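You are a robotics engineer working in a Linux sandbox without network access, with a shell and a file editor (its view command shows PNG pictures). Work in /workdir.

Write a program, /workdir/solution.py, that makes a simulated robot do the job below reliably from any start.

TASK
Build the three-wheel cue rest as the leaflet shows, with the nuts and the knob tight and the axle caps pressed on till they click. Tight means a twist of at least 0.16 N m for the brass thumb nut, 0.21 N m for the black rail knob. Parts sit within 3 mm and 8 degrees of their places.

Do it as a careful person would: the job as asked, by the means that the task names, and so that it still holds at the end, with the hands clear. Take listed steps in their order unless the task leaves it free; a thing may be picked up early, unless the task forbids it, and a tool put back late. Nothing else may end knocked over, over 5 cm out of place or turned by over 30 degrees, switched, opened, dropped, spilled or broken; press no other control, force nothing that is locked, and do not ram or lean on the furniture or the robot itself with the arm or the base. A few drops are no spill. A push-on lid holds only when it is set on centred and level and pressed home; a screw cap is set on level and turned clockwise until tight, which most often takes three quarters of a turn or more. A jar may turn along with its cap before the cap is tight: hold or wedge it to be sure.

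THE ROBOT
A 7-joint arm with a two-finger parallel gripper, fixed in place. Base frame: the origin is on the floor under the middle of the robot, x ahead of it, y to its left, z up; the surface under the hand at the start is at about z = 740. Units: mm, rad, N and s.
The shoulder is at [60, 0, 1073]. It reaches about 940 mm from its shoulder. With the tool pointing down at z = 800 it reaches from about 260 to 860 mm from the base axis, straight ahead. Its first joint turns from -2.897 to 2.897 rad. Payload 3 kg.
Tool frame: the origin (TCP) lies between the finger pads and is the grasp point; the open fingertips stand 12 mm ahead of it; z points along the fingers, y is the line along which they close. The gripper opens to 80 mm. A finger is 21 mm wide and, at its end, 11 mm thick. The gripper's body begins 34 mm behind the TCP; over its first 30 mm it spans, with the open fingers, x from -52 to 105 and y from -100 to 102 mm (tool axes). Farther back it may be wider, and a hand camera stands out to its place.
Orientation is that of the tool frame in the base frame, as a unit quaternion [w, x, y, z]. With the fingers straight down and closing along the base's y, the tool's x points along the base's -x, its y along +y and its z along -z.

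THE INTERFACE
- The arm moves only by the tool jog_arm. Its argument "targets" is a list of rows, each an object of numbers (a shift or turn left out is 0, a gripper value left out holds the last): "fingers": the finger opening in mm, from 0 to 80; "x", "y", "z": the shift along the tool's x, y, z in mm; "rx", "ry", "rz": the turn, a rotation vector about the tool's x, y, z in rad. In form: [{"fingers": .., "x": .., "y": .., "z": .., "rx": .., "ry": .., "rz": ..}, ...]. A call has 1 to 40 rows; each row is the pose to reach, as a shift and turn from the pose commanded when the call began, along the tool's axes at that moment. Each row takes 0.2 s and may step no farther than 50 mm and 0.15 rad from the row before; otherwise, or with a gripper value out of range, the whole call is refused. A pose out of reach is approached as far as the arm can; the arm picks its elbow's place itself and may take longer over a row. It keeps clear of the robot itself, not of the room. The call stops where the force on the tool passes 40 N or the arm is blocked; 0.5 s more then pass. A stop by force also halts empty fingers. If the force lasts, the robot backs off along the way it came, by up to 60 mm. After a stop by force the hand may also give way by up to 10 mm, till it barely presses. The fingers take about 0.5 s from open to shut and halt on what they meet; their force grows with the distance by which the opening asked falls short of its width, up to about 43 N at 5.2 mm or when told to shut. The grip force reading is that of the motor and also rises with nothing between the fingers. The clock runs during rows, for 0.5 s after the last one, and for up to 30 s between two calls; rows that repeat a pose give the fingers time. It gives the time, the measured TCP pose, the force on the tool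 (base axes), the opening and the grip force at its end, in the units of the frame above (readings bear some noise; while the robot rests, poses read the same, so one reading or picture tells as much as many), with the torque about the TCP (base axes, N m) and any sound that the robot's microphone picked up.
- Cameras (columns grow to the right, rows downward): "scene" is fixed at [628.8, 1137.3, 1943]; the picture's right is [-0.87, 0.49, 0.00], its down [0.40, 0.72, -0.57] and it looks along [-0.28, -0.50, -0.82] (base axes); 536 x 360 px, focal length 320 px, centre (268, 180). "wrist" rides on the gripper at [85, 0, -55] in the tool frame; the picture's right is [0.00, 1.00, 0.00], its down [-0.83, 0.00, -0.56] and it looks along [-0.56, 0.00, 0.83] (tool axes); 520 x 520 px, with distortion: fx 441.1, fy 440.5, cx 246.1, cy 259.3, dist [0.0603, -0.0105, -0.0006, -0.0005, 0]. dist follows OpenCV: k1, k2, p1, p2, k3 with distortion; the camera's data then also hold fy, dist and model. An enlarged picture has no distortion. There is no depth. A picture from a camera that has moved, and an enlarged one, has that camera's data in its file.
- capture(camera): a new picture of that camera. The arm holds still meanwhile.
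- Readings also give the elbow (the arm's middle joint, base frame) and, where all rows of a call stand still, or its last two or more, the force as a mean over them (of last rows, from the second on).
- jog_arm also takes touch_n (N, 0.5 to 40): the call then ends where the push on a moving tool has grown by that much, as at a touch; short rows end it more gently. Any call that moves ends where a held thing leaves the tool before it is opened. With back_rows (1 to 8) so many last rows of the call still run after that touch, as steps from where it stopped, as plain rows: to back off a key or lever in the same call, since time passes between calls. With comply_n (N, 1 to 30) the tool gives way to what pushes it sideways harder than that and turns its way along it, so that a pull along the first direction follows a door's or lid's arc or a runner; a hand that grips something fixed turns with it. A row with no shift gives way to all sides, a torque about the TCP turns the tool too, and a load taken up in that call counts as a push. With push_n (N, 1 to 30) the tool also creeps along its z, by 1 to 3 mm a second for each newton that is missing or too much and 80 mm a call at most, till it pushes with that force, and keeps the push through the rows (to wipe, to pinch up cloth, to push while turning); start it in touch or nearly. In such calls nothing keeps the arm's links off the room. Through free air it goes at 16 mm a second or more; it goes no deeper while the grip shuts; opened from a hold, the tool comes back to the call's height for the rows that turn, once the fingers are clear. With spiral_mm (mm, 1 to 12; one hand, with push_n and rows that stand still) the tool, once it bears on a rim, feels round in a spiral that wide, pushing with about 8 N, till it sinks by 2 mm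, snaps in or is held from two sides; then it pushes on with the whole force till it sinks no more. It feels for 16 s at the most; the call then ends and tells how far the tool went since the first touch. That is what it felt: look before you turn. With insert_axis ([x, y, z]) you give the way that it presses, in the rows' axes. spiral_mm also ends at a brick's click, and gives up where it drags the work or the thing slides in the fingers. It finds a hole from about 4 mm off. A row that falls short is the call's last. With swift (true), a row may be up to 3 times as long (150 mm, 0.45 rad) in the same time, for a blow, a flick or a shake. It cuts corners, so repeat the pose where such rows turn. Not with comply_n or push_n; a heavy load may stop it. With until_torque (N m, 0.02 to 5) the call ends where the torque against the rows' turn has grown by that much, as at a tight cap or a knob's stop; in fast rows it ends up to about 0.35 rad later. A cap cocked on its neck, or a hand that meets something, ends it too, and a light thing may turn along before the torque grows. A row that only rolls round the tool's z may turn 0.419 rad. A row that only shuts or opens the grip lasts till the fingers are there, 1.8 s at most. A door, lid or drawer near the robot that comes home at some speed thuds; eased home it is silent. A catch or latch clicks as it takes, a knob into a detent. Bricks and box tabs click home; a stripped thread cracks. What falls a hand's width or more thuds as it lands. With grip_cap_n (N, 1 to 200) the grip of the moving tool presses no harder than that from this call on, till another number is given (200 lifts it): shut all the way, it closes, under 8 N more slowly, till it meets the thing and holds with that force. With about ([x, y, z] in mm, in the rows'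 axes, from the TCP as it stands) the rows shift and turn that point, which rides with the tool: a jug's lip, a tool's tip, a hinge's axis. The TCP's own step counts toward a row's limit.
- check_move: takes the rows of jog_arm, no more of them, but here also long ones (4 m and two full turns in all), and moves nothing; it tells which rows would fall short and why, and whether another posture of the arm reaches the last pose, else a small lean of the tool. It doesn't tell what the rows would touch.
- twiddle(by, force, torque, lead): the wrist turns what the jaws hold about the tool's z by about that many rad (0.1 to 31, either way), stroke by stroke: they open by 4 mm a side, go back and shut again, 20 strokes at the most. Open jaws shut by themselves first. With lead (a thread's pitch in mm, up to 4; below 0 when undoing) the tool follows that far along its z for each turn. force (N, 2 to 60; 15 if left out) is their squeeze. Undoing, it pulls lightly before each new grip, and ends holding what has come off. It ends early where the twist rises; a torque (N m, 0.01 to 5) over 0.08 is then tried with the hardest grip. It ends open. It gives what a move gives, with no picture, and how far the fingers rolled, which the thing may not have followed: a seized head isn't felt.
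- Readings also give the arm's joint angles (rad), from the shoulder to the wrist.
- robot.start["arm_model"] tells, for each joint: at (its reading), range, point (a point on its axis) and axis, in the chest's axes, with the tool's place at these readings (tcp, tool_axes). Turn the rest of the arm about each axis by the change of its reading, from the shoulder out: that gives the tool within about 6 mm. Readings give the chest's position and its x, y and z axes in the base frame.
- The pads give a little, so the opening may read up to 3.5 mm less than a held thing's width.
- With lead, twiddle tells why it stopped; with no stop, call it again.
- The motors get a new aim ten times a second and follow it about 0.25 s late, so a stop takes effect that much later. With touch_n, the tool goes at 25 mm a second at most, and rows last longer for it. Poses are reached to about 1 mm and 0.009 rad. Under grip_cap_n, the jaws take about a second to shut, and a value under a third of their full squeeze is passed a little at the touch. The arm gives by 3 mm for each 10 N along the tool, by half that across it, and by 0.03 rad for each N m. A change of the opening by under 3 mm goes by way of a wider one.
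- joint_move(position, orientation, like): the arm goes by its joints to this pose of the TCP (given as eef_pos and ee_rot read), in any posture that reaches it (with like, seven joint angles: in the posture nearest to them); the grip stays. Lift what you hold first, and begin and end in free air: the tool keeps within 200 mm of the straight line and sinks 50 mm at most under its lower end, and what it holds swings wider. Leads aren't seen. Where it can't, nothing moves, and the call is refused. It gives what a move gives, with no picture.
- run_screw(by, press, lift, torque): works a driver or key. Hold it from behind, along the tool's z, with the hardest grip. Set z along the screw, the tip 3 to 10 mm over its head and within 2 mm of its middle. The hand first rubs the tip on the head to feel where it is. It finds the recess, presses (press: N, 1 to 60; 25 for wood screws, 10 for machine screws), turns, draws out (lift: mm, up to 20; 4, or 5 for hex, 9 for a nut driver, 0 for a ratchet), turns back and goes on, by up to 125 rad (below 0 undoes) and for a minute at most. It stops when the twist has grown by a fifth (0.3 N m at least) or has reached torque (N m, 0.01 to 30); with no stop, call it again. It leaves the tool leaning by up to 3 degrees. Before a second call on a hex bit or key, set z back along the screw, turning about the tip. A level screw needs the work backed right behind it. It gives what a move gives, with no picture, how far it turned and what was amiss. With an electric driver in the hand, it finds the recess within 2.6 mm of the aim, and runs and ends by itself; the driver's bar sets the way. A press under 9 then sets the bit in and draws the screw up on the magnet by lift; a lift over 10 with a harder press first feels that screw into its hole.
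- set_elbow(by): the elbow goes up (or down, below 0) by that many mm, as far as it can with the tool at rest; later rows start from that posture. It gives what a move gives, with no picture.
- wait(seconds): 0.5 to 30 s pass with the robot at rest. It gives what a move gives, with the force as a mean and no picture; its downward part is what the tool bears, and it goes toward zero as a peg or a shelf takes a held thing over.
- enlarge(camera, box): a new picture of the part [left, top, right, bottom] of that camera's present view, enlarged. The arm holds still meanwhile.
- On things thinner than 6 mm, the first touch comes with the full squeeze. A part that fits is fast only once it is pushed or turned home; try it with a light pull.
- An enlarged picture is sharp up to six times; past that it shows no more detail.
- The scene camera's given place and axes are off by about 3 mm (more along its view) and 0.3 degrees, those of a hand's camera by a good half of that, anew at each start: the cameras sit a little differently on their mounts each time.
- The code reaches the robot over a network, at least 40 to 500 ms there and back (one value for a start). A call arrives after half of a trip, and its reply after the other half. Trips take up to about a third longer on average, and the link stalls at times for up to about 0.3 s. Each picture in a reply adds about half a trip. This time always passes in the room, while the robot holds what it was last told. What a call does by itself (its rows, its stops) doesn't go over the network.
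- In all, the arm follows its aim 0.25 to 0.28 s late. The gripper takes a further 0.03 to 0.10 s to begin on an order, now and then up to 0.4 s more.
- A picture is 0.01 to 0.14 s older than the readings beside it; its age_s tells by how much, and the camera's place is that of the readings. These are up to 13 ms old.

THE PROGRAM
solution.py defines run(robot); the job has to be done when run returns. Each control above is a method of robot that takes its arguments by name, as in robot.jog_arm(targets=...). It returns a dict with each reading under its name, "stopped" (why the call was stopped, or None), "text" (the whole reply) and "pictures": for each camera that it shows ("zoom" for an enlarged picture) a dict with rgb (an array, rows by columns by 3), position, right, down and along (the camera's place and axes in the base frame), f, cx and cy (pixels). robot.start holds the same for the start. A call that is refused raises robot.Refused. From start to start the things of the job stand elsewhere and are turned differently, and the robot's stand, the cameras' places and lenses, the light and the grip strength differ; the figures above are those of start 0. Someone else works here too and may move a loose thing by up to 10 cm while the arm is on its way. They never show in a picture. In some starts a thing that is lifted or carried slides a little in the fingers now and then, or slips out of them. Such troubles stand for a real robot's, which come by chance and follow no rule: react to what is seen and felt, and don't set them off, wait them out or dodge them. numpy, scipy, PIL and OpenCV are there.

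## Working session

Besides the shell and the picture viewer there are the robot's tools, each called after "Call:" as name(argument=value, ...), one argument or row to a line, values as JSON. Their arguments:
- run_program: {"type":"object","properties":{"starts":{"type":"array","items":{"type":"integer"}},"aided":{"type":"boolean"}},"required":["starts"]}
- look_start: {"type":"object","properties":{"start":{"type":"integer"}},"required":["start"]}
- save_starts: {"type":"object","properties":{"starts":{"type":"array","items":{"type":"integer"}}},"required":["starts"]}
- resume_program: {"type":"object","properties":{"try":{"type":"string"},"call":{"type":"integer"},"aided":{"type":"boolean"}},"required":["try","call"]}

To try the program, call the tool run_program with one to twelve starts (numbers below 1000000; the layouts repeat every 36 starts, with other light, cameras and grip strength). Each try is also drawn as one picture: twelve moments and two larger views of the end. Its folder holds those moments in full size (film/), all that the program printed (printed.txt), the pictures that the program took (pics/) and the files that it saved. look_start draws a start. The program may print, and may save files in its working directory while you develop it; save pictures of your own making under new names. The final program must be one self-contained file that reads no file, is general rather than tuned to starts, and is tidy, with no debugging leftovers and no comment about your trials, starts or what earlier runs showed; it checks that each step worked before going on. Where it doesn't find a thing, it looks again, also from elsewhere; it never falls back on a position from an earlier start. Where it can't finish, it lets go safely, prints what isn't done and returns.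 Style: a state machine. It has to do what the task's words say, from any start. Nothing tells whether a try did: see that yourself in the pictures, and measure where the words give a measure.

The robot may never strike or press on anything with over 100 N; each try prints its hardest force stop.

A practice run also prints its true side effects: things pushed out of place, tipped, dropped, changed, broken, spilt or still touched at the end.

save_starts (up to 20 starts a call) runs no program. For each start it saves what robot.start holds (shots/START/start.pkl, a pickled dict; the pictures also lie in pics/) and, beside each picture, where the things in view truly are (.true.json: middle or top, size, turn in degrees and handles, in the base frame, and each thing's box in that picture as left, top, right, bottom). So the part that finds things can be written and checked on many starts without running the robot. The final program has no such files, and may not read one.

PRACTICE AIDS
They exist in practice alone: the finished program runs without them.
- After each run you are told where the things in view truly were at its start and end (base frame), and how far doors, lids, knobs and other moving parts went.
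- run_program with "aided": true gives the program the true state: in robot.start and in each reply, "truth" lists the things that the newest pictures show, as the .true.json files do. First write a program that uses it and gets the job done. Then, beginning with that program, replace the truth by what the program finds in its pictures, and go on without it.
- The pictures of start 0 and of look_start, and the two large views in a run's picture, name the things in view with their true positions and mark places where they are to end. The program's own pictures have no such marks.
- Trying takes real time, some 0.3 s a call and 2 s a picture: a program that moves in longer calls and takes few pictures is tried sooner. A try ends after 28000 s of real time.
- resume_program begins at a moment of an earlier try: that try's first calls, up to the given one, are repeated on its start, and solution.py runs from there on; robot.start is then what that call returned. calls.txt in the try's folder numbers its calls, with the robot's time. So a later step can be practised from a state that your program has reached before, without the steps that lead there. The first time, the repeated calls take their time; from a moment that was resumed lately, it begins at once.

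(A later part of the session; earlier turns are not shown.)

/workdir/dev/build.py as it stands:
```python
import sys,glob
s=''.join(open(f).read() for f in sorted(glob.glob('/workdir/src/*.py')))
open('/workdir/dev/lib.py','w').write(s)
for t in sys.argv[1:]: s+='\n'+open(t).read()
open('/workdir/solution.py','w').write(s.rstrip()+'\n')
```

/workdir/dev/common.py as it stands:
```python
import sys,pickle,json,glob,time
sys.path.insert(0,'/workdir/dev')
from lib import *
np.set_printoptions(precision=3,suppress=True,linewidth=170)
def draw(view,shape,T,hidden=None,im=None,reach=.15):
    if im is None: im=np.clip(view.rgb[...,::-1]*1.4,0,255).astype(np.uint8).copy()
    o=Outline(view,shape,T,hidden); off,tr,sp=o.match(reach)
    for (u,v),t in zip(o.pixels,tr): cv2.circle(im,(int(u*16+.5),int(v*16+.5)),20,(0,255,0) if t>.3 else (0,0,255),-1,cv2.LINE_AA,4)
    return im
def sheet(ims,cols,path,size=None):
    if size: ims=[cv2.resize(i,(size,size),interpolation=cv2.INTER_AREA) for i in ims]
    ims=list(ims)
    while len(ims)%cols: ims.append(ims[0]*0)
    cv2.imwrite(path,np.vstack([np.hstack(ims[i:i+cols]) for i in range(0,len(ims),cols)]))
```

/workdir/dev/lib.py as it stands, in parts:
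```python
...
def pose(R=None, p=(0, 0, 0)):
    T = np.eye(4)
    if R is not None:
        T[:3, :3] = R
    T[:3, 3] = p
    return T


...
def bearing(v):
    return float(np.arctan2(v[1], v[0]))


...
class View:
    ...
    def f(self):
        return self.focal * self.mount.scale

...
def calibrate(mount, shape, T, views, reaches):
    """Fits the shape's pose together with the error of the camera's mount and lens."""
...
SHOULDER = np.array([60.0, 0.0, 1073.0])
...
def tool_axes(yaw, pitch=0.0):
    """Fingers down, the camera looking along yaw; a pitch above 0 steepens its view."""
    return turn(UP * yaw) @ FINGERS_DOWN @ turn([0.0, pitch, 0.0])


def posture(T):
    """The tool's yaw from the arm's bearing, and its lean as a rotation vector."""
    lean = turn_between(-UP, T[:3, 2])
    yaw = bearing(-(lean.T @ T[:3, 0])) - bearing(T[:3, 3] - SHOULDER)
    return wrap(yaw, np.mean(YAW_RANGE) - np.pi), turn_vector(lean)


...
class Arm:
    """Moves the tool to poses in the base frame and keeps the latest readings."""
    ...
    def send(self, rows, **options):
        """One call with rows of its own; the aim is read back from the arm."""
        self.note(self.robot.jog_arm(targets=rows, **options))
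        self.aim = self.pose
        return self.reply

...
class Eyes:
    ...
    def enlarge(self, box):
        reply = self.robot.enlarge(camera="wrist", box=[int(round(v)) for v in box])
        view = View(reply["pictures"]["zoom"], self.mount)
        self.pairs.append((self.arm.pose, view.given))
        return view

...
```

```bash
cd /workdir; cat runs/008_start18/log.txt; ls runs/008_start18/*.jpg | wc -l
```

```text
[510.36 189.12 761.53] [-2.75  3.98 -1.17] [ 84.99  -0.   -55.26] [-1.83 -1.65  0.45] 0.9994903882928413
arm at [470.95 429.3  754.78] [0. 0. 1.] [0.59 0.71]
   settle [ 1.19  0.11 -1.23] tcp [ 1.01 -0.59 -0.62]
   settle [-0.54 -0.91 -0.1 ] tcp [-0.79 -1.39  0.48]
   settle [-0.14  0.39 -0.2 ] tcp [-0.49  0.01  0.18]
arm grip wrist_force: [-0.3, 0.0, 0.3] | mean force: [-0.01, 0.1, -0.21] | moment: [-0.01, -0.02, 0.0] | grip_width: 18.8 | gripper_force: 25.8
  lifted wrist_force: [0.0, -0.5, -0.5] | mean force: [-0.24, -0.16, 0.23] | moment: [0.02, 0.0, 0.0] | grip_width: 18.8 | gripper_force: 25.7
  inhand [12.42  0.    9.15] -> [12.45 -0.03  8.71] [ -0.37  -0.1  -57.3 ] [0.57]
   settle [ 0.74 -0.36  0.08] tcp [ 0.74 -1.08  0.37]
   settle [ 0.04 -0.56  0.18] tcp [-0.16 -0.98  0.47]
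   settle [-0.26  0.54 -0.73] tcp [-0.66  0.22 -0.53]
   settle [-0.36  0.42  0.77] tcp [-0.56  0.02  0.67]
   settle [ 0.14 -0.35 -0.32] tcp [-0.36 -0.78 -0.23]
   settle [ 0.44  0.83 -0.42] tcp [ 0.34  0.52 -0.13]
  down: above seat [ 0.56  0.07 -0.17] wrist_force: [-0.1, -0.2, 0.0] | moment: [0.0, -0.07, -0.05] | grip_width: 18.8 | gripper_force: 25.5 | stopped in row 15: the force on the tool changed by as much as was asked; the commanded pose now lies on the row's line, as far along as the tool got
arm at [452.32 189.15 766.67] [ 0.   -0.01  1.  ] [0.45 0.63]
arm vs seat [ 0.13 -0.05 -0.09]
washer at [504.51 349.31 758.63] [0.01 0.01 1.  ] [0.62 0.72]
   settle [ 0.16  1.05 -0.72] tcp [-0.69  0.21 -0.47]
   settle [ 0.16  1.05 -0.71] tcp [-0.59  0.21 -0.47]
   settle [-0.76 -0.75  0.96] tcp [-0.89 -1.19  1.23]
   settle [ 0.25 -0.16 -0.04] tcp [ 0.01 -0.69  0.23]
washer grip wrist_force: [-0.4, -0.1, 0.1] | mean force: [0.16, -0.24, 0.17] | moment: [-0.01, 0.0, -0.01] | grip_width: 18.8 | gripper_force: 25.7
  lifted wrist_force: [0.0, -0.8, -0.2] | mean force: [-0.27, 0.02, 0.42] | moment: [0.02, -0.04, -0.01] | grip_width: 18.8 | gripper_force: 25.5
  inhand [-0.09  0.    9.54] -> [-0.61  0.01  9.04] [ -0.09  -2.83 -57.23] [0.7]
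   settle [0.38 0.79 0.68] tcp [-0.1   0.33  0.89]
   settle [ 0.47  0.5  -0.24] tcp [-0.1   0.33 -0.51]
   settle [-0.16 -0.69 -0.38] tcp [-0.6  -1.27  0.09]
   settle [-0.83  0.19 -0.34] tcp [-0.9  -0.17 -0.21]
   settle [-0.83  0.19 -0.34] tcp [-0.9  -0.27 -0.21]
   settle [ 0.56 -0.53 -0.46] tcp [ 0.4  -0.67 -0.21]
  down: above seat [0.5  0.61 2.71] wrist_force: [3.8, -0.9, 0.4] | moment: [-0.01, -0.02, 0.0] | grip_width: 18.8 | gripper_force: 25.8
nut at [618.37 -91.7  757.24] [0.   0.01 1.  ] [0.39 0.49]
   settle [-0.87  0.49  1.06] tcp [-0.93  0.3   1.14]
   settle [ 0.34  0.18 -0.73] tcp [ 0.07 -0.4  -0.86]
nut grip wrist_force: [-0.7, -0.3, 0.6] | mean force: [0.2, 0.14, -0.05] | moment: [0.03, 0.0, -0.01] | grip_width: 24.5 | gripper_force: 26.1
  lifted wrist_force: [0.9, -0.1, -0.3] | mean force: [-0.38, -0.2, 0.39] | moment: [0.05, 0.01, -0.02] | grip_width: 24.5 | gripper_force: 25.9
  inhand [-0.35  0.   10.73] -> [-1.41 -0.   10.93] [  0.21   0.13 -57.3 ] [0.5]
   settle [ 1.38  1.12 -0.71] tcp [ 1.24  0.77 -0.62]
   settle [ 0.18  0.39 -0.  ] tcp [-0.06 -0.33  0.08]
   settle [-0.51 -0.99  0.21] tcp [-0.46 -1.43  0.38]
   settle [-0.82 -0.2   0.2 ] tcp [-0.96 -0.43  0.08]
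   settle [0.47 0.84 0.58] tcp [0.44 0.17 0.78]
   settle [ 0.06 -0.48 -0.13] tcp [-0.16 -1.03 -0.12]
  down: above seat [0.79 0.16 5.42] wrist_force: [-0.7, -1.7, -0.9] | moment: [0.04, 0.05, 0.05] | grip_width: 24.5 | gripper_force: 25.7 | stopped in row 6: the force on the tool changed by as much as was asked; the commanded pose now lies on the row's line, as far along as the tool got
  twiddle 62 [429.1 187.5 793.9] 3.6954791316435798 wrist_force: [-0.1, -0.6, 0.9] | mean force: [0.11, 0.11, -0.26] | moment: [-0.02, -0.04, 0.0] | grip_width: 38.5 | gripper_force: 0.0 | fingers rolled: 17.802 | strokes: 7
  twiddle 61 [429.5 187.8 790.7] 3.6836186146560226 wrist_force: [-0.6, -0.4, -0.5] | mean force: [0.12, 0.03, 0.2] | moment: [0.0, 0.02, -0.02] | grip_width: 38.5 | gripper_force: 0.0 | fingers rolled: 15.708 | strokes: 6
  twiddle 70 [427.8 185.4 790.6] 3.4308704702989776 wrist_force: [-0.1, 0.0, 0.0] | mean force: [-0.32, 0.0, 0.04] | moment: [-0.02, 0.04, -0.01] | grip_width: 38.8 | gripper_force: 0.1 | fingers rolled: 15.708 | strokes: 7
  twiddle 58 [429.  187.1 790.2] -0.16001614081669402 wrist_force: [-0.4, 0.2, -1.2] | mean force: [0.01, 0.18, 0.03] | moment: [-0.01, 0.03, 0.03] | grip_width: 39.5 | gripper_force: 0.0 | fingers rolled: 7.714 | strokes: 6 | stopped: the twist at the wrist rose to the torque asked for
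nut at [428.46 187.16 780.69] [-0.02  0.    1.  ] [0.36 0.57]
arm at [450.24 187.53 766.13] [ 0. -0.  1.] [0.35 0.43]
arm vs seat [-1.95 -1.68 -0.63]
spacer at [491.14 -83.74 753.73] [-0.    0.01  1.  ] [0.58 0.62]
   settle [0.43 0.86 0.99] tcp [0.14 0.56 1.43]
   settle [-0.44  0.59  0.22] tcp [-0.66  0.06  0.23]
   settle [-0.05 -0.45 -0.77] tcp [-0.26 -0.74 -0.67]
spacer grip wrist_force: [-1.0, 0.0, 0.3] | mean force: [0.2, -0.28, 0.08] | moment: [0.01, -0.01, -0.01] | grip_width: 13.7 | gripper_force: 26.4
  lifted wrist_force: [-0.5, -1.0, -0.6] | mean force: [-0.2, 0.08, 0.46] | moment: [0.04, -0.01, 0.01] | grip_width: 13.7 | gripper_force: 25.4
  inhand [-0.06  0.   10.77] -> [-1.65  0.01 10.79] [ -0.21  -0.03 -57.3 ] [0.44]
   settle [ 0.77  1.24 -1.2 ] tcp [ 0.39  0.74 -1.08]
   settle [ 0.08  0.05 -0.28] tcp [-0.21 -0.56 -0.08]
  down: above seat [0.61 0.73 0.08] wrist_force: [0.4, -0.4, 1.4] | moment: [0.04, -0.03, 0.02] | grip_width: 13.7 | gripper_force: 25.8 | stopped in row 16: the force on the tool changed by as much as was asked; the commanded pose now lies on the row's line, as far along as the tool got
wheel at [ 566.53 -197.17  745.91] [0. 0. 1.] [0.65 0.7 ]
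   settle [-0.64  1.63 -1.06] tcp [-1.07  1.03 -0.89]
   settle [ 0.1  -0.37 -0.59] tcp [-0.27 -0.77 -0.59]
wheel grip wrist_force: [0.0, 0.2, 1.2] | mean force: [-0.3, 0.57, 1.69] | moment: [0.02, -0.03, 0.0] | grip_width: 24.5 | gripper_force: 25.8
  lifted wrist_force: [-0.3, -0.7, 0.0] | mean force: [-0.35, 0.1, 0.42] | moment: [-0.02, 0.0, -0.01] | grip_width: 24.5 | gripper_force: 25.6
  inhand [-0.25  0.    9.59] -> [-0.42  0.    9.33] [  0.04   0.03 -57.3 ] [0.61]
   settle [-1.6   2.85  0.86] tcp [-1.89  2.04  1.06]
   settle [ 0.09 -1.05 -0.16] tcp [-0.19 -1.46  0.06]
   settle [ 0.09 -1.05 -0.16] tcp [-0.19 -1.46  0.06]
   settle [ 0.8   0.15 -0.06] tcp [ 0.31 -0.06  0.26]
   settle [-0.28 -0.03 -0.03] tcp [-0.69 -0.46  0.26]
  down: above seat [-0.01  0.47  5.84] wrist_force: [0.8, -0.6, -0.4] | moment: [-0.02, -0.04, -0.04] | grip_width: 24.5 | gripper_force: 25.5 | stopped in row 9: the force on the tool changed by as much as was asked; the commanded pose now lies on the row's line, as far along as the tool got
cap at [688.63 -83.87 745.94] [0.01 0.01 1.  ] [0.54 0.69]
   settle [-0.93  1.43 -1.62] tcp [-1.07  1.13 -1.36]
   settle [ 0.37 -0.88  0.58] tcp [-0.07 -1.27  0.64]
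   settle [ 0.29 -0.67 -0.39] tcp [ 0.13 -1.37 -0.26]
   settle [-0.23  0.23 -0.41] tcp [-0.57 -0.47 -0.16]
cap grip wrist_force: [0.6, 1.1, -0.1] | mean force: [0.08, 0.23, -0.05] | moment: [-0.02, 0.04, -0.03] | grip_width: 14.0 | gripper_force: 26.1
  lifted wrist_force: [0.3, -0.2, 1.1] | mean force: [-0.39, 0.12, 0.51] | moment: [0.02, 0.01, 0.04] | grip_width: 14.0 | gripper_force: 26.3
  inhand [ 0.28  0.   10.91] -> [ 0.53  0.03 10.05] [ -0.6   -0.44 -57.3 ] [0.59]
   settle [ 1.11  0.02 -3.14] tcp [ 0.86 -0.08 -2.92]
   settle [-0.41  0.72  0.32] tcp [-0.74  0.22  0.48]
   settle [ 0.29 -0.09  0.43] tcp [-0.14 -0.58  0.48]
  down: above seat [0.92 0.64 6.12] wrist_force: [0.0, -0.9, 1.7] | moment: [-0.02, -0.01, -0.01] | grip_width: 14.0 | gripper_force: 25.6 | stopped in row 3: the force on the tool changed by as much as was asked; the commanded pose now lies on the row's line, as far along as the tool got
  push 6 [ 0.36  0.31 23.56] wrist_force: [-3.5, -1.8, 4.3] | mean force: [-2.04, -1.3, 3.85] | moment: [-0.04, 0.03, 0.0] | grip_width: 14.0 | gripper_force: 25.8 | heard: snap
  push 10 [ 0.46  0.31 23.56] wrist_force: [-4.7, -2.9, 10.1] | mean force: [-4.98, -2.44, 9.57] | moment: [-0.05, 0.06, 0.01] | grip_width: 14.0 | gripper_force: 26.1
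  push 15 [ 0.56  0.53 23.46] wrist_force: [-6.4, -3.2, 14.6] | mean force: [-6.35, -3.46, 14.74] | moment: [-0.02, 0.08, 0.03] | grip_width: 14.0 | gripper_force: 26.7
  push 20 [ 1.53  0.55 18.76] wrist_force: [-3.2, -4.8, 18.2] | mean force: [-4.08, -3.22, 16.55] | moment: [-0.04, 0.03, 0.02] | grip_width: 14.0 | gripper_force: 25.8
  push 28 [ 1.63  0.65 18.66] wrist_force: [-5.8, -5.4, 29.4] | mean force: [-5.37, -5.44, 27.65] | moment: [-0.07, 0.09, 0.01] | grip_width: 14.1 | gripper_force: 26.1
cap at [479.36 187.39 795.43] [0.   0.01 1.  ] [0.6  0.71]
bar at [648.43 354.04 754.45] [0.03 0.03 1.  ] [0.66 0.57]
   settle [ 3.63 -1.88 -1.73] tcp [ 3.43 -2.06 -1.75]
   settle [-1.05  0.34  1.07] tcp [-1.27 -0.06  1.35]
   settle [0.14 0.66 0.24] tcp [-0.17  0.04  0.45]
   settle [-0.9   0.33  0.13] tcp [-1.27 -0.06  0.55]
   settle [-0.9   0.33  0.12] tcp [-1.27 -0.06  0.55]
   settle [ 0.55 -0.45  0.26] tcp [ 0.23 -0.86  0.55]
bar grip wrist_force: [-0.3, -0.1, -0.5] | mean force: [-0.39, 0.02, 0.13] | moment: [0.01, 0.03, 0.01] | grip_width: 21.7 | gripper_force: 26.0
  lifted wrist_force: [0.5, -0.8, -1.7] | mean force: [-0.34, -0.66, -0.96] | moment: [-0.01, 0.02, 0.02] | grip_width: 21.7 | gripper_force: 25.8
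  inhand [-0.71  0.    8.74] -> [-0.1   0.05  8.47] [  0.03  -0.86 -57.29] [0.61]
   settle [ 0.3   0.35 -0.72] tcp [ 0.39 -0.05 -0.54]
   settle [ 0.23  0.37 -0.3 ] tcp [ 0.29 -0.25 -0.14]
   settle [ 0.23  0.37 -0.3 ] tcp [ 0.29 -0.25 -0.14]
   settle [-0.38  0.06 -0.01] tcp [-0.61 -0.45  0.26]
   settle [-0.38  0.07  0.  ] tcp [-0.61 -0.45  0.26]
   settle [ 0.8  -0.54 -0.01] tcp [ 0.79 -1.15  0.26]
  down: above seat [ 1.02  0.94 23.44] wrist_force: [-0.8, -0.1, -0.2] | moment: [-0.02, 0.02, 0.02] | grip_width: 21.7 | gripper_force: 26.5 | stopped in row 3: the force on the tool changed by as much as was asked; the commanded pose now lies on the row's line, as far along as the tool got
knob at [667.24  -4.79 759.24] [-0.  0.  1.] [0.59 0.66]
   settle [-1.34  0.76 -1.63] tcp [-2.16  0.41 -1.46]
   settle [-0.43  0.29  0.49] tcp [-0.76 -0.19  0.74]
knob grip wrist_force: [-0.2, -0.7, 0.0] | mean force: [-0.1, 0.21, 0.12] | moment: [0.02, -0.01, 0.04] | grip_width: 32.0 | gripper_force: 25.7
  lifted wrist_force: [0.1, 0.1, 0.7] | mean force: [-0.04, -0.12, 0.5] | moment: [0.03, 0.03, -0.04] | grip_width: 32.0 | gripper_force: 26.7
  inhand [0.41 0.   9.52] -> [-0.46  0.   13.07] [ -0.5   -0.12 -57.3 ] [0.56]
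   settle [ 0.34  1.27 -0.62] tcp [-0.06  0.88 -0.44]
   settle [-0.16 -0.24  0.27] tcp [-0.46 -0.62  0.66]
  down: above seat [ 0.41  0.73 13.74] wrist_force: [0.1, -0.7, -0.1] | moment: [0.0, 0.0, -0.01] | grip_width: 32.0 | gripper_force: 26.1 | stopped in row 2: the force on the tool changed by as much as was asked; the commanded pose now lies on the row's line, as far along as the tool got
  twiddle 63 [620.5 191.7 819.6] 3.591630430697545 wrist_force: [0.1, -0.2, -0.3] | mean force: [0.74, -0.35, -0.24] | moment: [-0.03, -0.01, 0.0] | grip_width: 50.2 | gripper_force: 0.1 | fingers rolled: 14.172 | strokes: 7
  twiddle 78 [619.6 190.8 815.7] -1.1315562837539817 wrist_force: [-0.5, -0.1, 0.7] | mean force: [0.07, 0.32, 0.27] | moment: [0.03, -0.03, -0.03] | grip_width: 49.5 | gripper_force: 0.0 | fingers rolled: 15.045 | strokes: 7
  twiddle 71 [619.8 189.5 813.2] 0.21837898020785618 wrist_force: [0.0, 0.1, 0.6] | mean force: [-0.18, 0.18, -0.06] | moment: [0.02, 0.02, 0.0] | grip_width: 50.3 | gripper_force: 0.1 | fingers rolled: 13.84 | strokes: 7 | stopped: the twist at the wrist rose to the torque asked for
knob at [619.42 189.2  795.09] [-0.02 -0.    1.  ] [0.69 0.67]
45
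```

```bash
cd /workdir
python3 - <<'E'
import sys; sys.path.insert(0,'dev')
from common import *
fs=sorted(glob.glob('runs/008_start18/d*.jpg'))
sel=[f for f in fs if 'hand' in f]+[f for f in fs if 'cap' in f and 'hand' not in f]+[fs[-1]]+[f for f in fs if 'twid' in f][:2]+[f for f in fs if 'knob_down' in f]
print([f[-20:] for f in sel])
sheet([cv2.imread(f) for f in sel],4,'tmp/a.png',480)
E
```

```text
['18/d002_arm_hand.jpg', 'd007_washer_hand.jpg', '18/d011_nut_hand.jpg', 'd021_spacer_hand.jpg', '/d025_wheel_hand.jpg', '18/d029_cap_hand.jpg', '18/d034_bar_hand.jpg', '8/d038_knob_hand.jpg', 'start18/d028_cap.jpg', '8/d030_cap_hover.jpg', '18/d031_cap_down.jpg', 'start18/d032_cap.jpg', 'start18/d045_end.jpg', 'tart18/d014_twid.jpg', 'tart18/d015_twid.jpg', '8/d040_knob_down.jpg']
```

View /workdir/tmp/a.png

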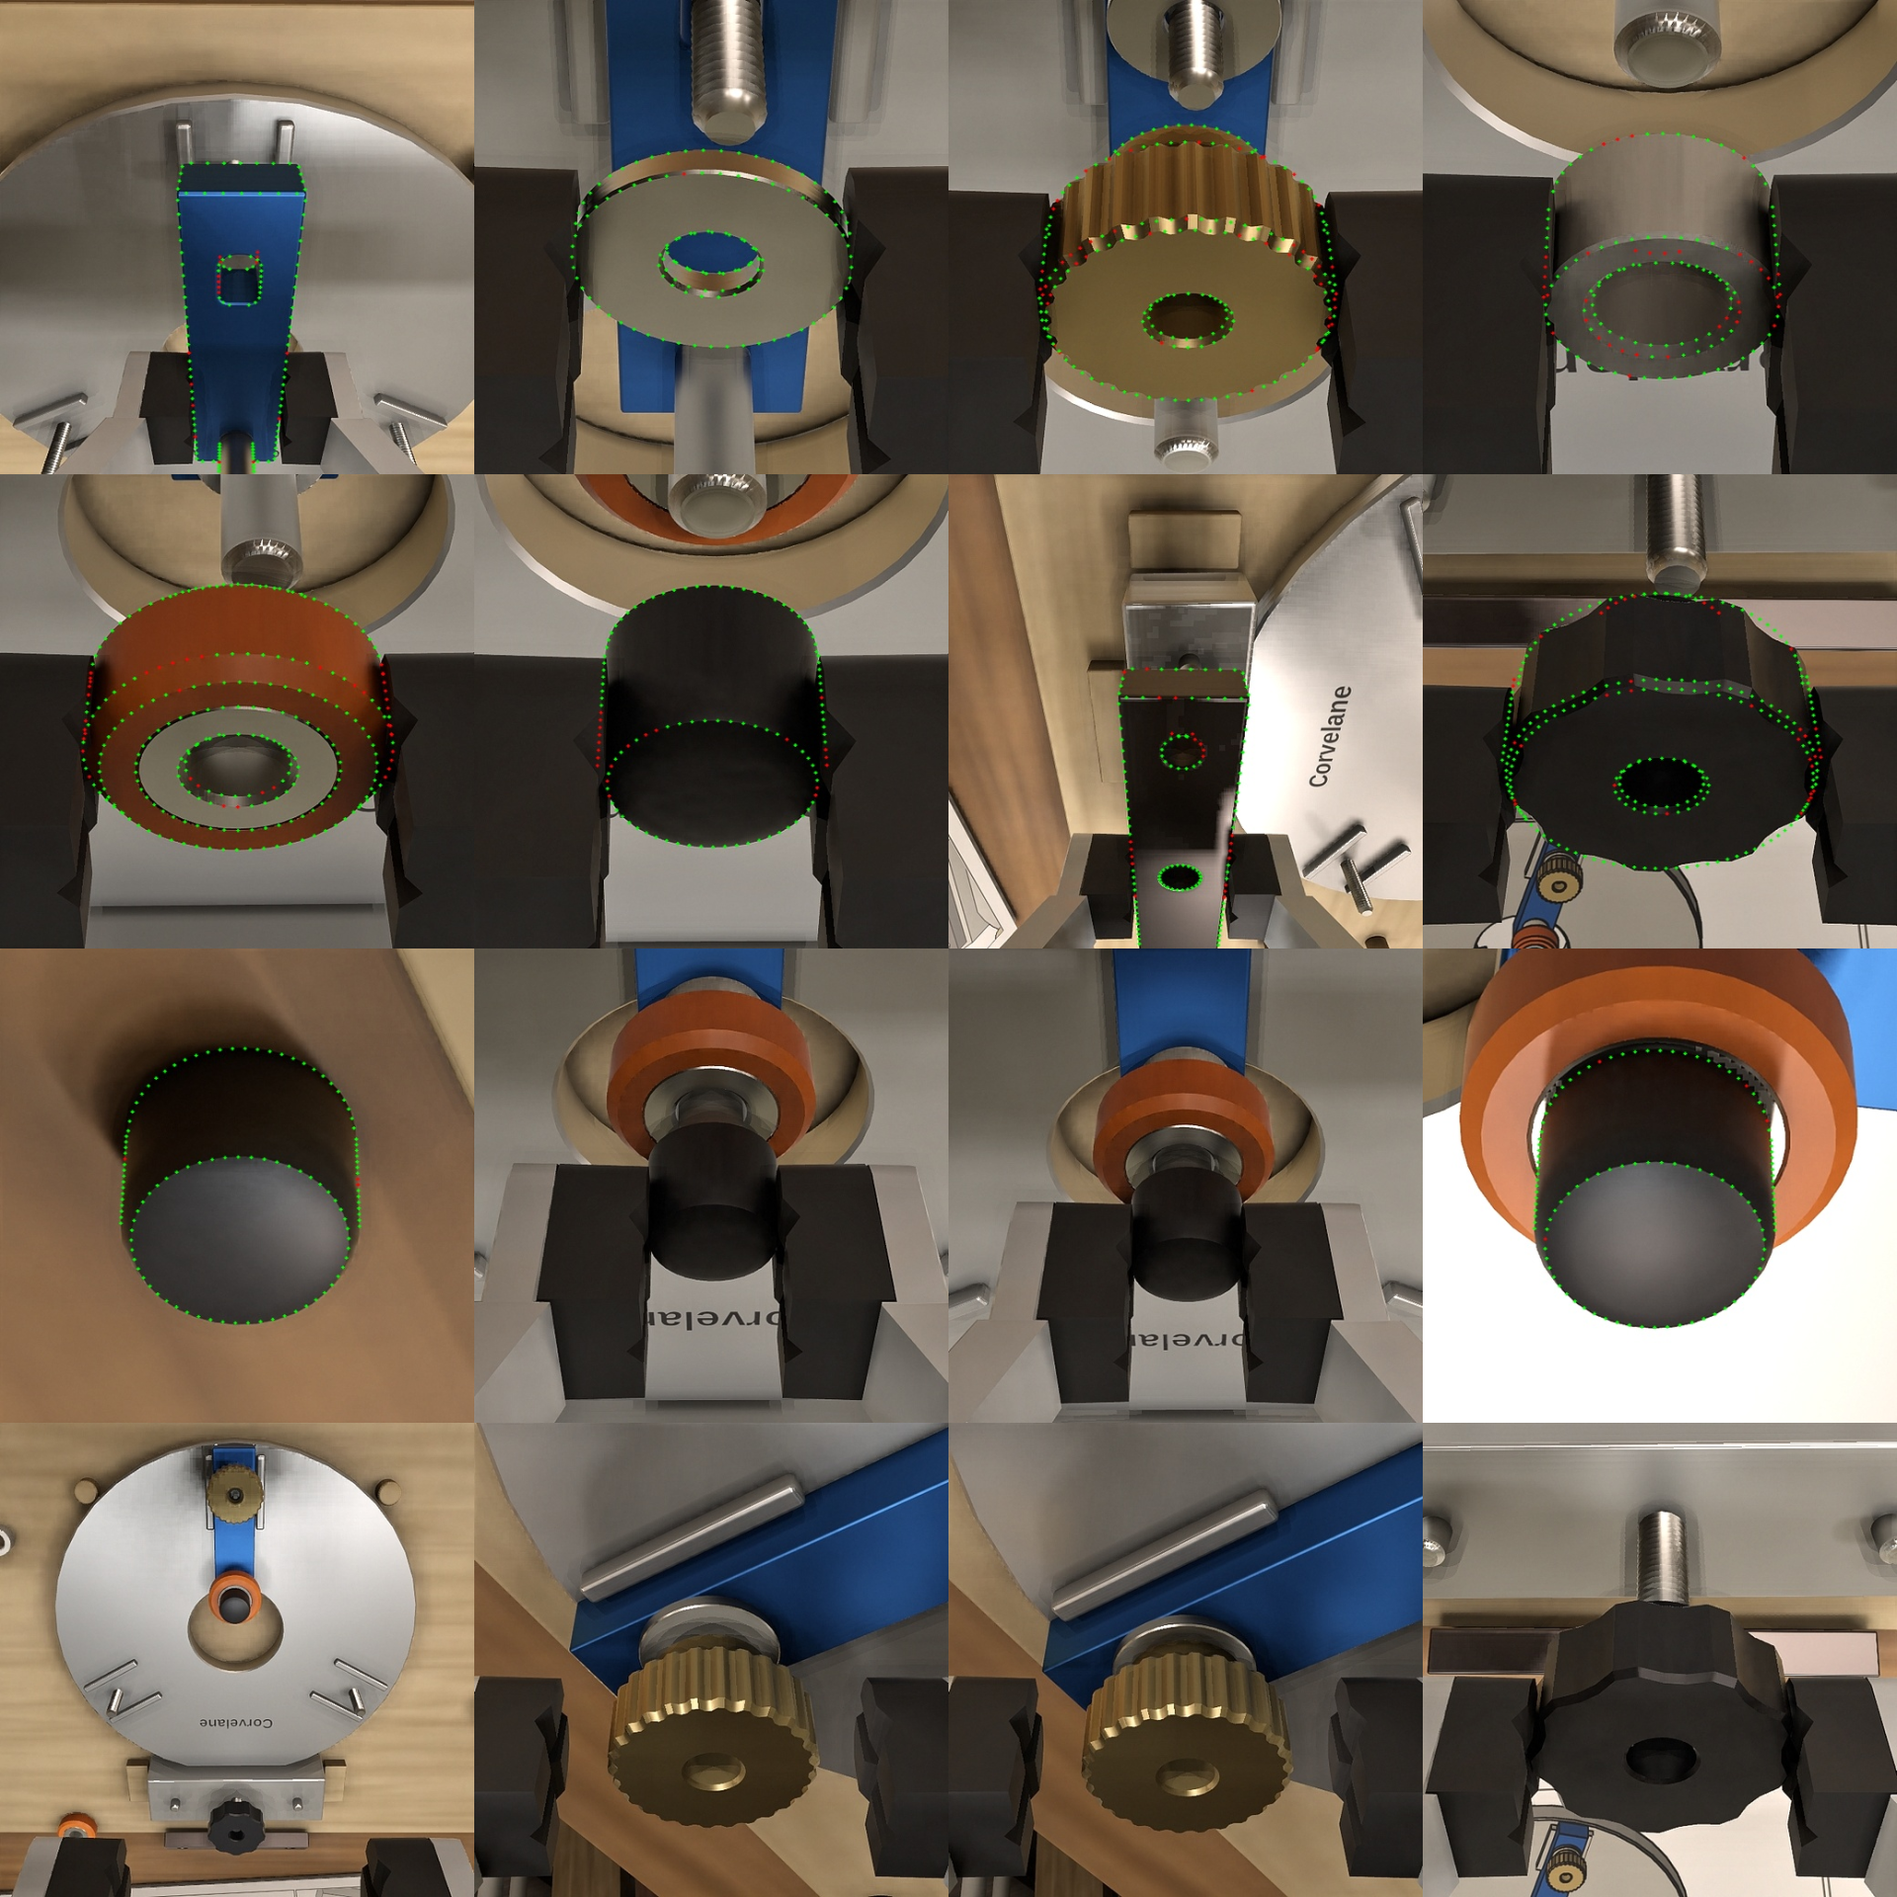

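```bash
cd /workdir; grep -n -B3 -A1 twiddle runs/008_start18/calls.txt | head -12; cat > dev/e_screw.py <<'E'
import time
LOG=open('log.txt','w')
np.set_printoptions(precision=2,suppress=True,linewidth=170)
t0=time.time()
def log(*a): print(round(time.time()-t0),*a,file=LOG,flush=True)
def extra(o):
    std=('eef_pos','ee_rot','joint angles','elbow','chest','mean')
    return ' | '.join(l[:70] for l in o['text'].split('\n') if not l.startswith(std))
def run(robot):
    a=Arm(robot); P=a.pose[:3,3].copy(); az=bearing(P-SHOULDER)
    log(P,extra(a.reply))
    a.send([{'z':0}]*4,push_n=5); log('push',a.pose[:3,3],extra(a.reply))
    z=a.pose[2,3]; y=posture(a.pose)[0]
    def T(y,z): return pose(tool_axes(az+y),[P[0],P[1],z])
    def roll(y0,y1,z0,z1,step=.41):
        n=int(abs(y1-y0)/step)+1
        return [T(y0+(y1-y0)*s,z0+(z1-z0)*s) for s in np.arange(1,n+1)/n]
    def rows(y0,y1,dz,step=.41):
        n=int(abs(y1-y0)/step)+1
        return [{'rz':float((y0-y1)*s),'z':float(dz*s)} for s in np.arange(1,n+1)/n]
    for i in range(10):
        o=a.send(rows(y,-1.7,(y+1.7)/6.283),until_torque=.08); log('fwd',a.pose[:3,3],round(posture(a.pose)[0],2),extra(o))
        y=posture(a.pose)[0]
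        if o['stopped']:
            for k in range(8):
                o=a.send([{'rz':.05},{'rz':.1},{'rz':.1}]); log('  more',a.pose[:3,3],round(posture(a.pose)[0],3),extra(o))
            break
        a.send([{'fingers':33}]); log('open',a.reply['clock'])
        o=a.send(rows(y,3.2,0)); y=3.2;log('back',a.pose[:3,3],round(posture(a.pose)[0],2),extra(o))
        a.send([{'fingers':0}]); log('shut',extra(a.reply))
    a.send([{'fingers':33}]); o=robot.enlarge(camera='wrist',box=[126,300,366,520])
E
python3 dev/build.py dev/e_screw.py
```

```text
121-121 196.4 s jog_arm
122-122 198.4 s jog_arm
123-123 198.6 s enlarge
124:124 260.7 s twiddle
125-125 261.0 s enlarge
126:126 321.4 s twiddle
127-127 321.7 s enlarge
128:128 391.5 s twiddle
129-129 391.7 s enlarge
130:130 449.9 s twiddle
131-131 450.2 s enlarge
--
```

```bash
cd /workdir && ls -la . src dev runs && cat dev/e_screw.py
```

```text
.:
total 68
drwxr-xr-x  9 agent agent  4096 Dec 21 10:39 .
drwxr-xr-x 22 root  root   4096 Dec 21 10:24 ..
drwxr-xr-x  2 agent agent  4096 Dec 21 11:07 dev
drwxr-xr-x  2 agent agent  4096 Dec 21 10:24 pics
drwxr-xr-x 12 agent agent  4096 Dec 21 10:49 runs
drwxr-xr-x 22 agent agent  4096 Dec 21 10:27 shots
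-rw-r--r--  1 agent agent 25407 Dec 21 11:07 solution.py
drwxr-xr-x  2 agent agent  4096 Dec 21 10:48 src
drwxr-xr-x  3 agent agent  4096 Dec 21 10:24 start0
drwxr-xr-x  2 agent agent  4096 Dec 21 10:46 tmp

dev:
total 56
drwxr-xr-x 2 agent agent  4096 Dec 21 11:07 .
drwxr-xr-x 9 agent agent  4096 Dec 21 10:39 ..
-rw-r--r-- 1 agent agent   233 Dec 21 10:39 build.py
-rw-r--r-- 1 agent agent   771 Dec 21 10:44 common.py
-rw-r--r-- 1 agent agent  2081 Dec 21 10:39 e_geom.py
-rw-r--r-- 1 agent agent  5938 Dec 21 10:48 e_phys.py
-rw-r--r-- 1 agent agent  1600 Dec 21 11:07 e_screw.py
-rw-r--r-- 1 agent agent 23806 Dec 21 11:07 lib.py

runs:
total 48
drwxr-xr-x 12 agent agent 4096 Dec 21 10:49 .
drwxr-xr-x  9 agent agent 4096 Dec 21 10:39 ..
drwxr-xr-x  3 agent agent 4096 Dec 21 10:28 002_start1
drwxr-xr-x  4 agent agent 4096 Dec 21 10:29 003_start18
drwxr-xr-x  4 agent agent 4096 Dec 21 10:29 004_start18
drwxr-xr-x  4 agent agent 4096 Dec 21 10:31 005_start18
drwxr-xr-x  4 agent agent 4096 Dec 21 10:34 006_start0
drwxr-xr-x  4 agent agent 4096 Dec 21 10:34 006_start18
drwxr-xr-x  4 agent agent 4096 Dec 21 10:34 006_start5
drwxr-xr-x  4 agent agent 4096 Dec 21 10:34 006_start7
drwxr-xr-x  4 agent agent 4096 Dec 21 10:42 007_start18
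drwxr-xr-x  4 agent agent 4096 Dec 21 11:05 008_start18

src:
total 40
drwxr-xr-x 2 agent agent 4096 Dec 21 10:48 .
drwxr-xr-x 9 agent agent 4096 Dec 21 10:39 ..
-rw-r--r-- 1 agent agent 1584 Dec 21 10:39 10_geometry.py
-rw-r--r-- 1 agent agent 5506 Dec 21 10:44 20_shapes.py
-rw-r--r-- 1 agent agent 3215 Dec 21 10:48 25_models.py
-rw-r--r-- 1 agent agent 6884 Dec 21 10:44 30_view.py
-rw-r--r-- 1 agent agent 3744 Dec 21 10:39 50_arm.py
-rw-r--r-- 1 agent agent 2873 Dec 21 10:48 55_eyes.py
import time
LOG=open('log.txt','w')
np.set_printoptions(precision=2,suppress=True,linewidth=170)
t0=time.time()
def log(*a): print(round(time.time()-t0),*a,file=LOG,flush=True)
def extra(o):
    std=('eef_pos','ee_rot','joint angles','elbow','chest','mean')
    return ' | '.join(l[:70] for l in o['text'].split('\n') if not l.startswith(std))
def run(robot):
    a=Arm(robot); P=a.pose[:3,3].copy(); az=bearing(P-SHOULDER)
    log(P,extra(a.reply))
    a.send([{'z':0}]*4,push_n=5); log('push',a.pose[:3,3],extra(a.reply))
    z=a.pose[2,3]; y=posture(a.pose)[0]
    def T(y,z): return pose(tool_axes(az+y),[P[0],P[1],z])
    def roll(y0,y1,z0,z1,step=.41):
        n=int(abs(y1-y0)/step)+1
        return [T(y0+(y1-y0)*s,z0+(z1-z0)*s) for s in np.arange(1,n+1)/n]
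    def rows(y0,y1,dz,step=.41):
        n=int(abs(y1-y0)/step)+1
        return [{'rz':float((y0-y1)*s),'z':float(dz*s)} for s in np.arange(1,n+1)/n]
    for i in range(10):
        o=a.send(rows(y,-1.7,(y+1.7)/6.283),until_torque=.08); log('fwd',a.pose[:3,3],round(posture(a.pose)[0],2),extra(o))
        y=posture(a.pose)[0]
        if o['stopped']:
            for k in range(8):
                o=a.send([{'rz':.05},{'rz':.1},{'rz':.1}]); log('  more',a.pose[:3,3],round(posture(a.pose)[0],3),extra(o))
            break
        a.send([{'fingers':33}]); log('open',a.reply['clock'])
        o=a.send(rows(y,3.2,0)); y=3.2;log('back',a.pose[:3,3],round(posture(a.pose)[0],2),extra(o))
        a.send([{'fingers':0}]); log('shut',extra(a.reply))
    a.send([{'fingers':33}]); o=robot.enlarge(camera='wrist',box=[126,300,366,520])
```

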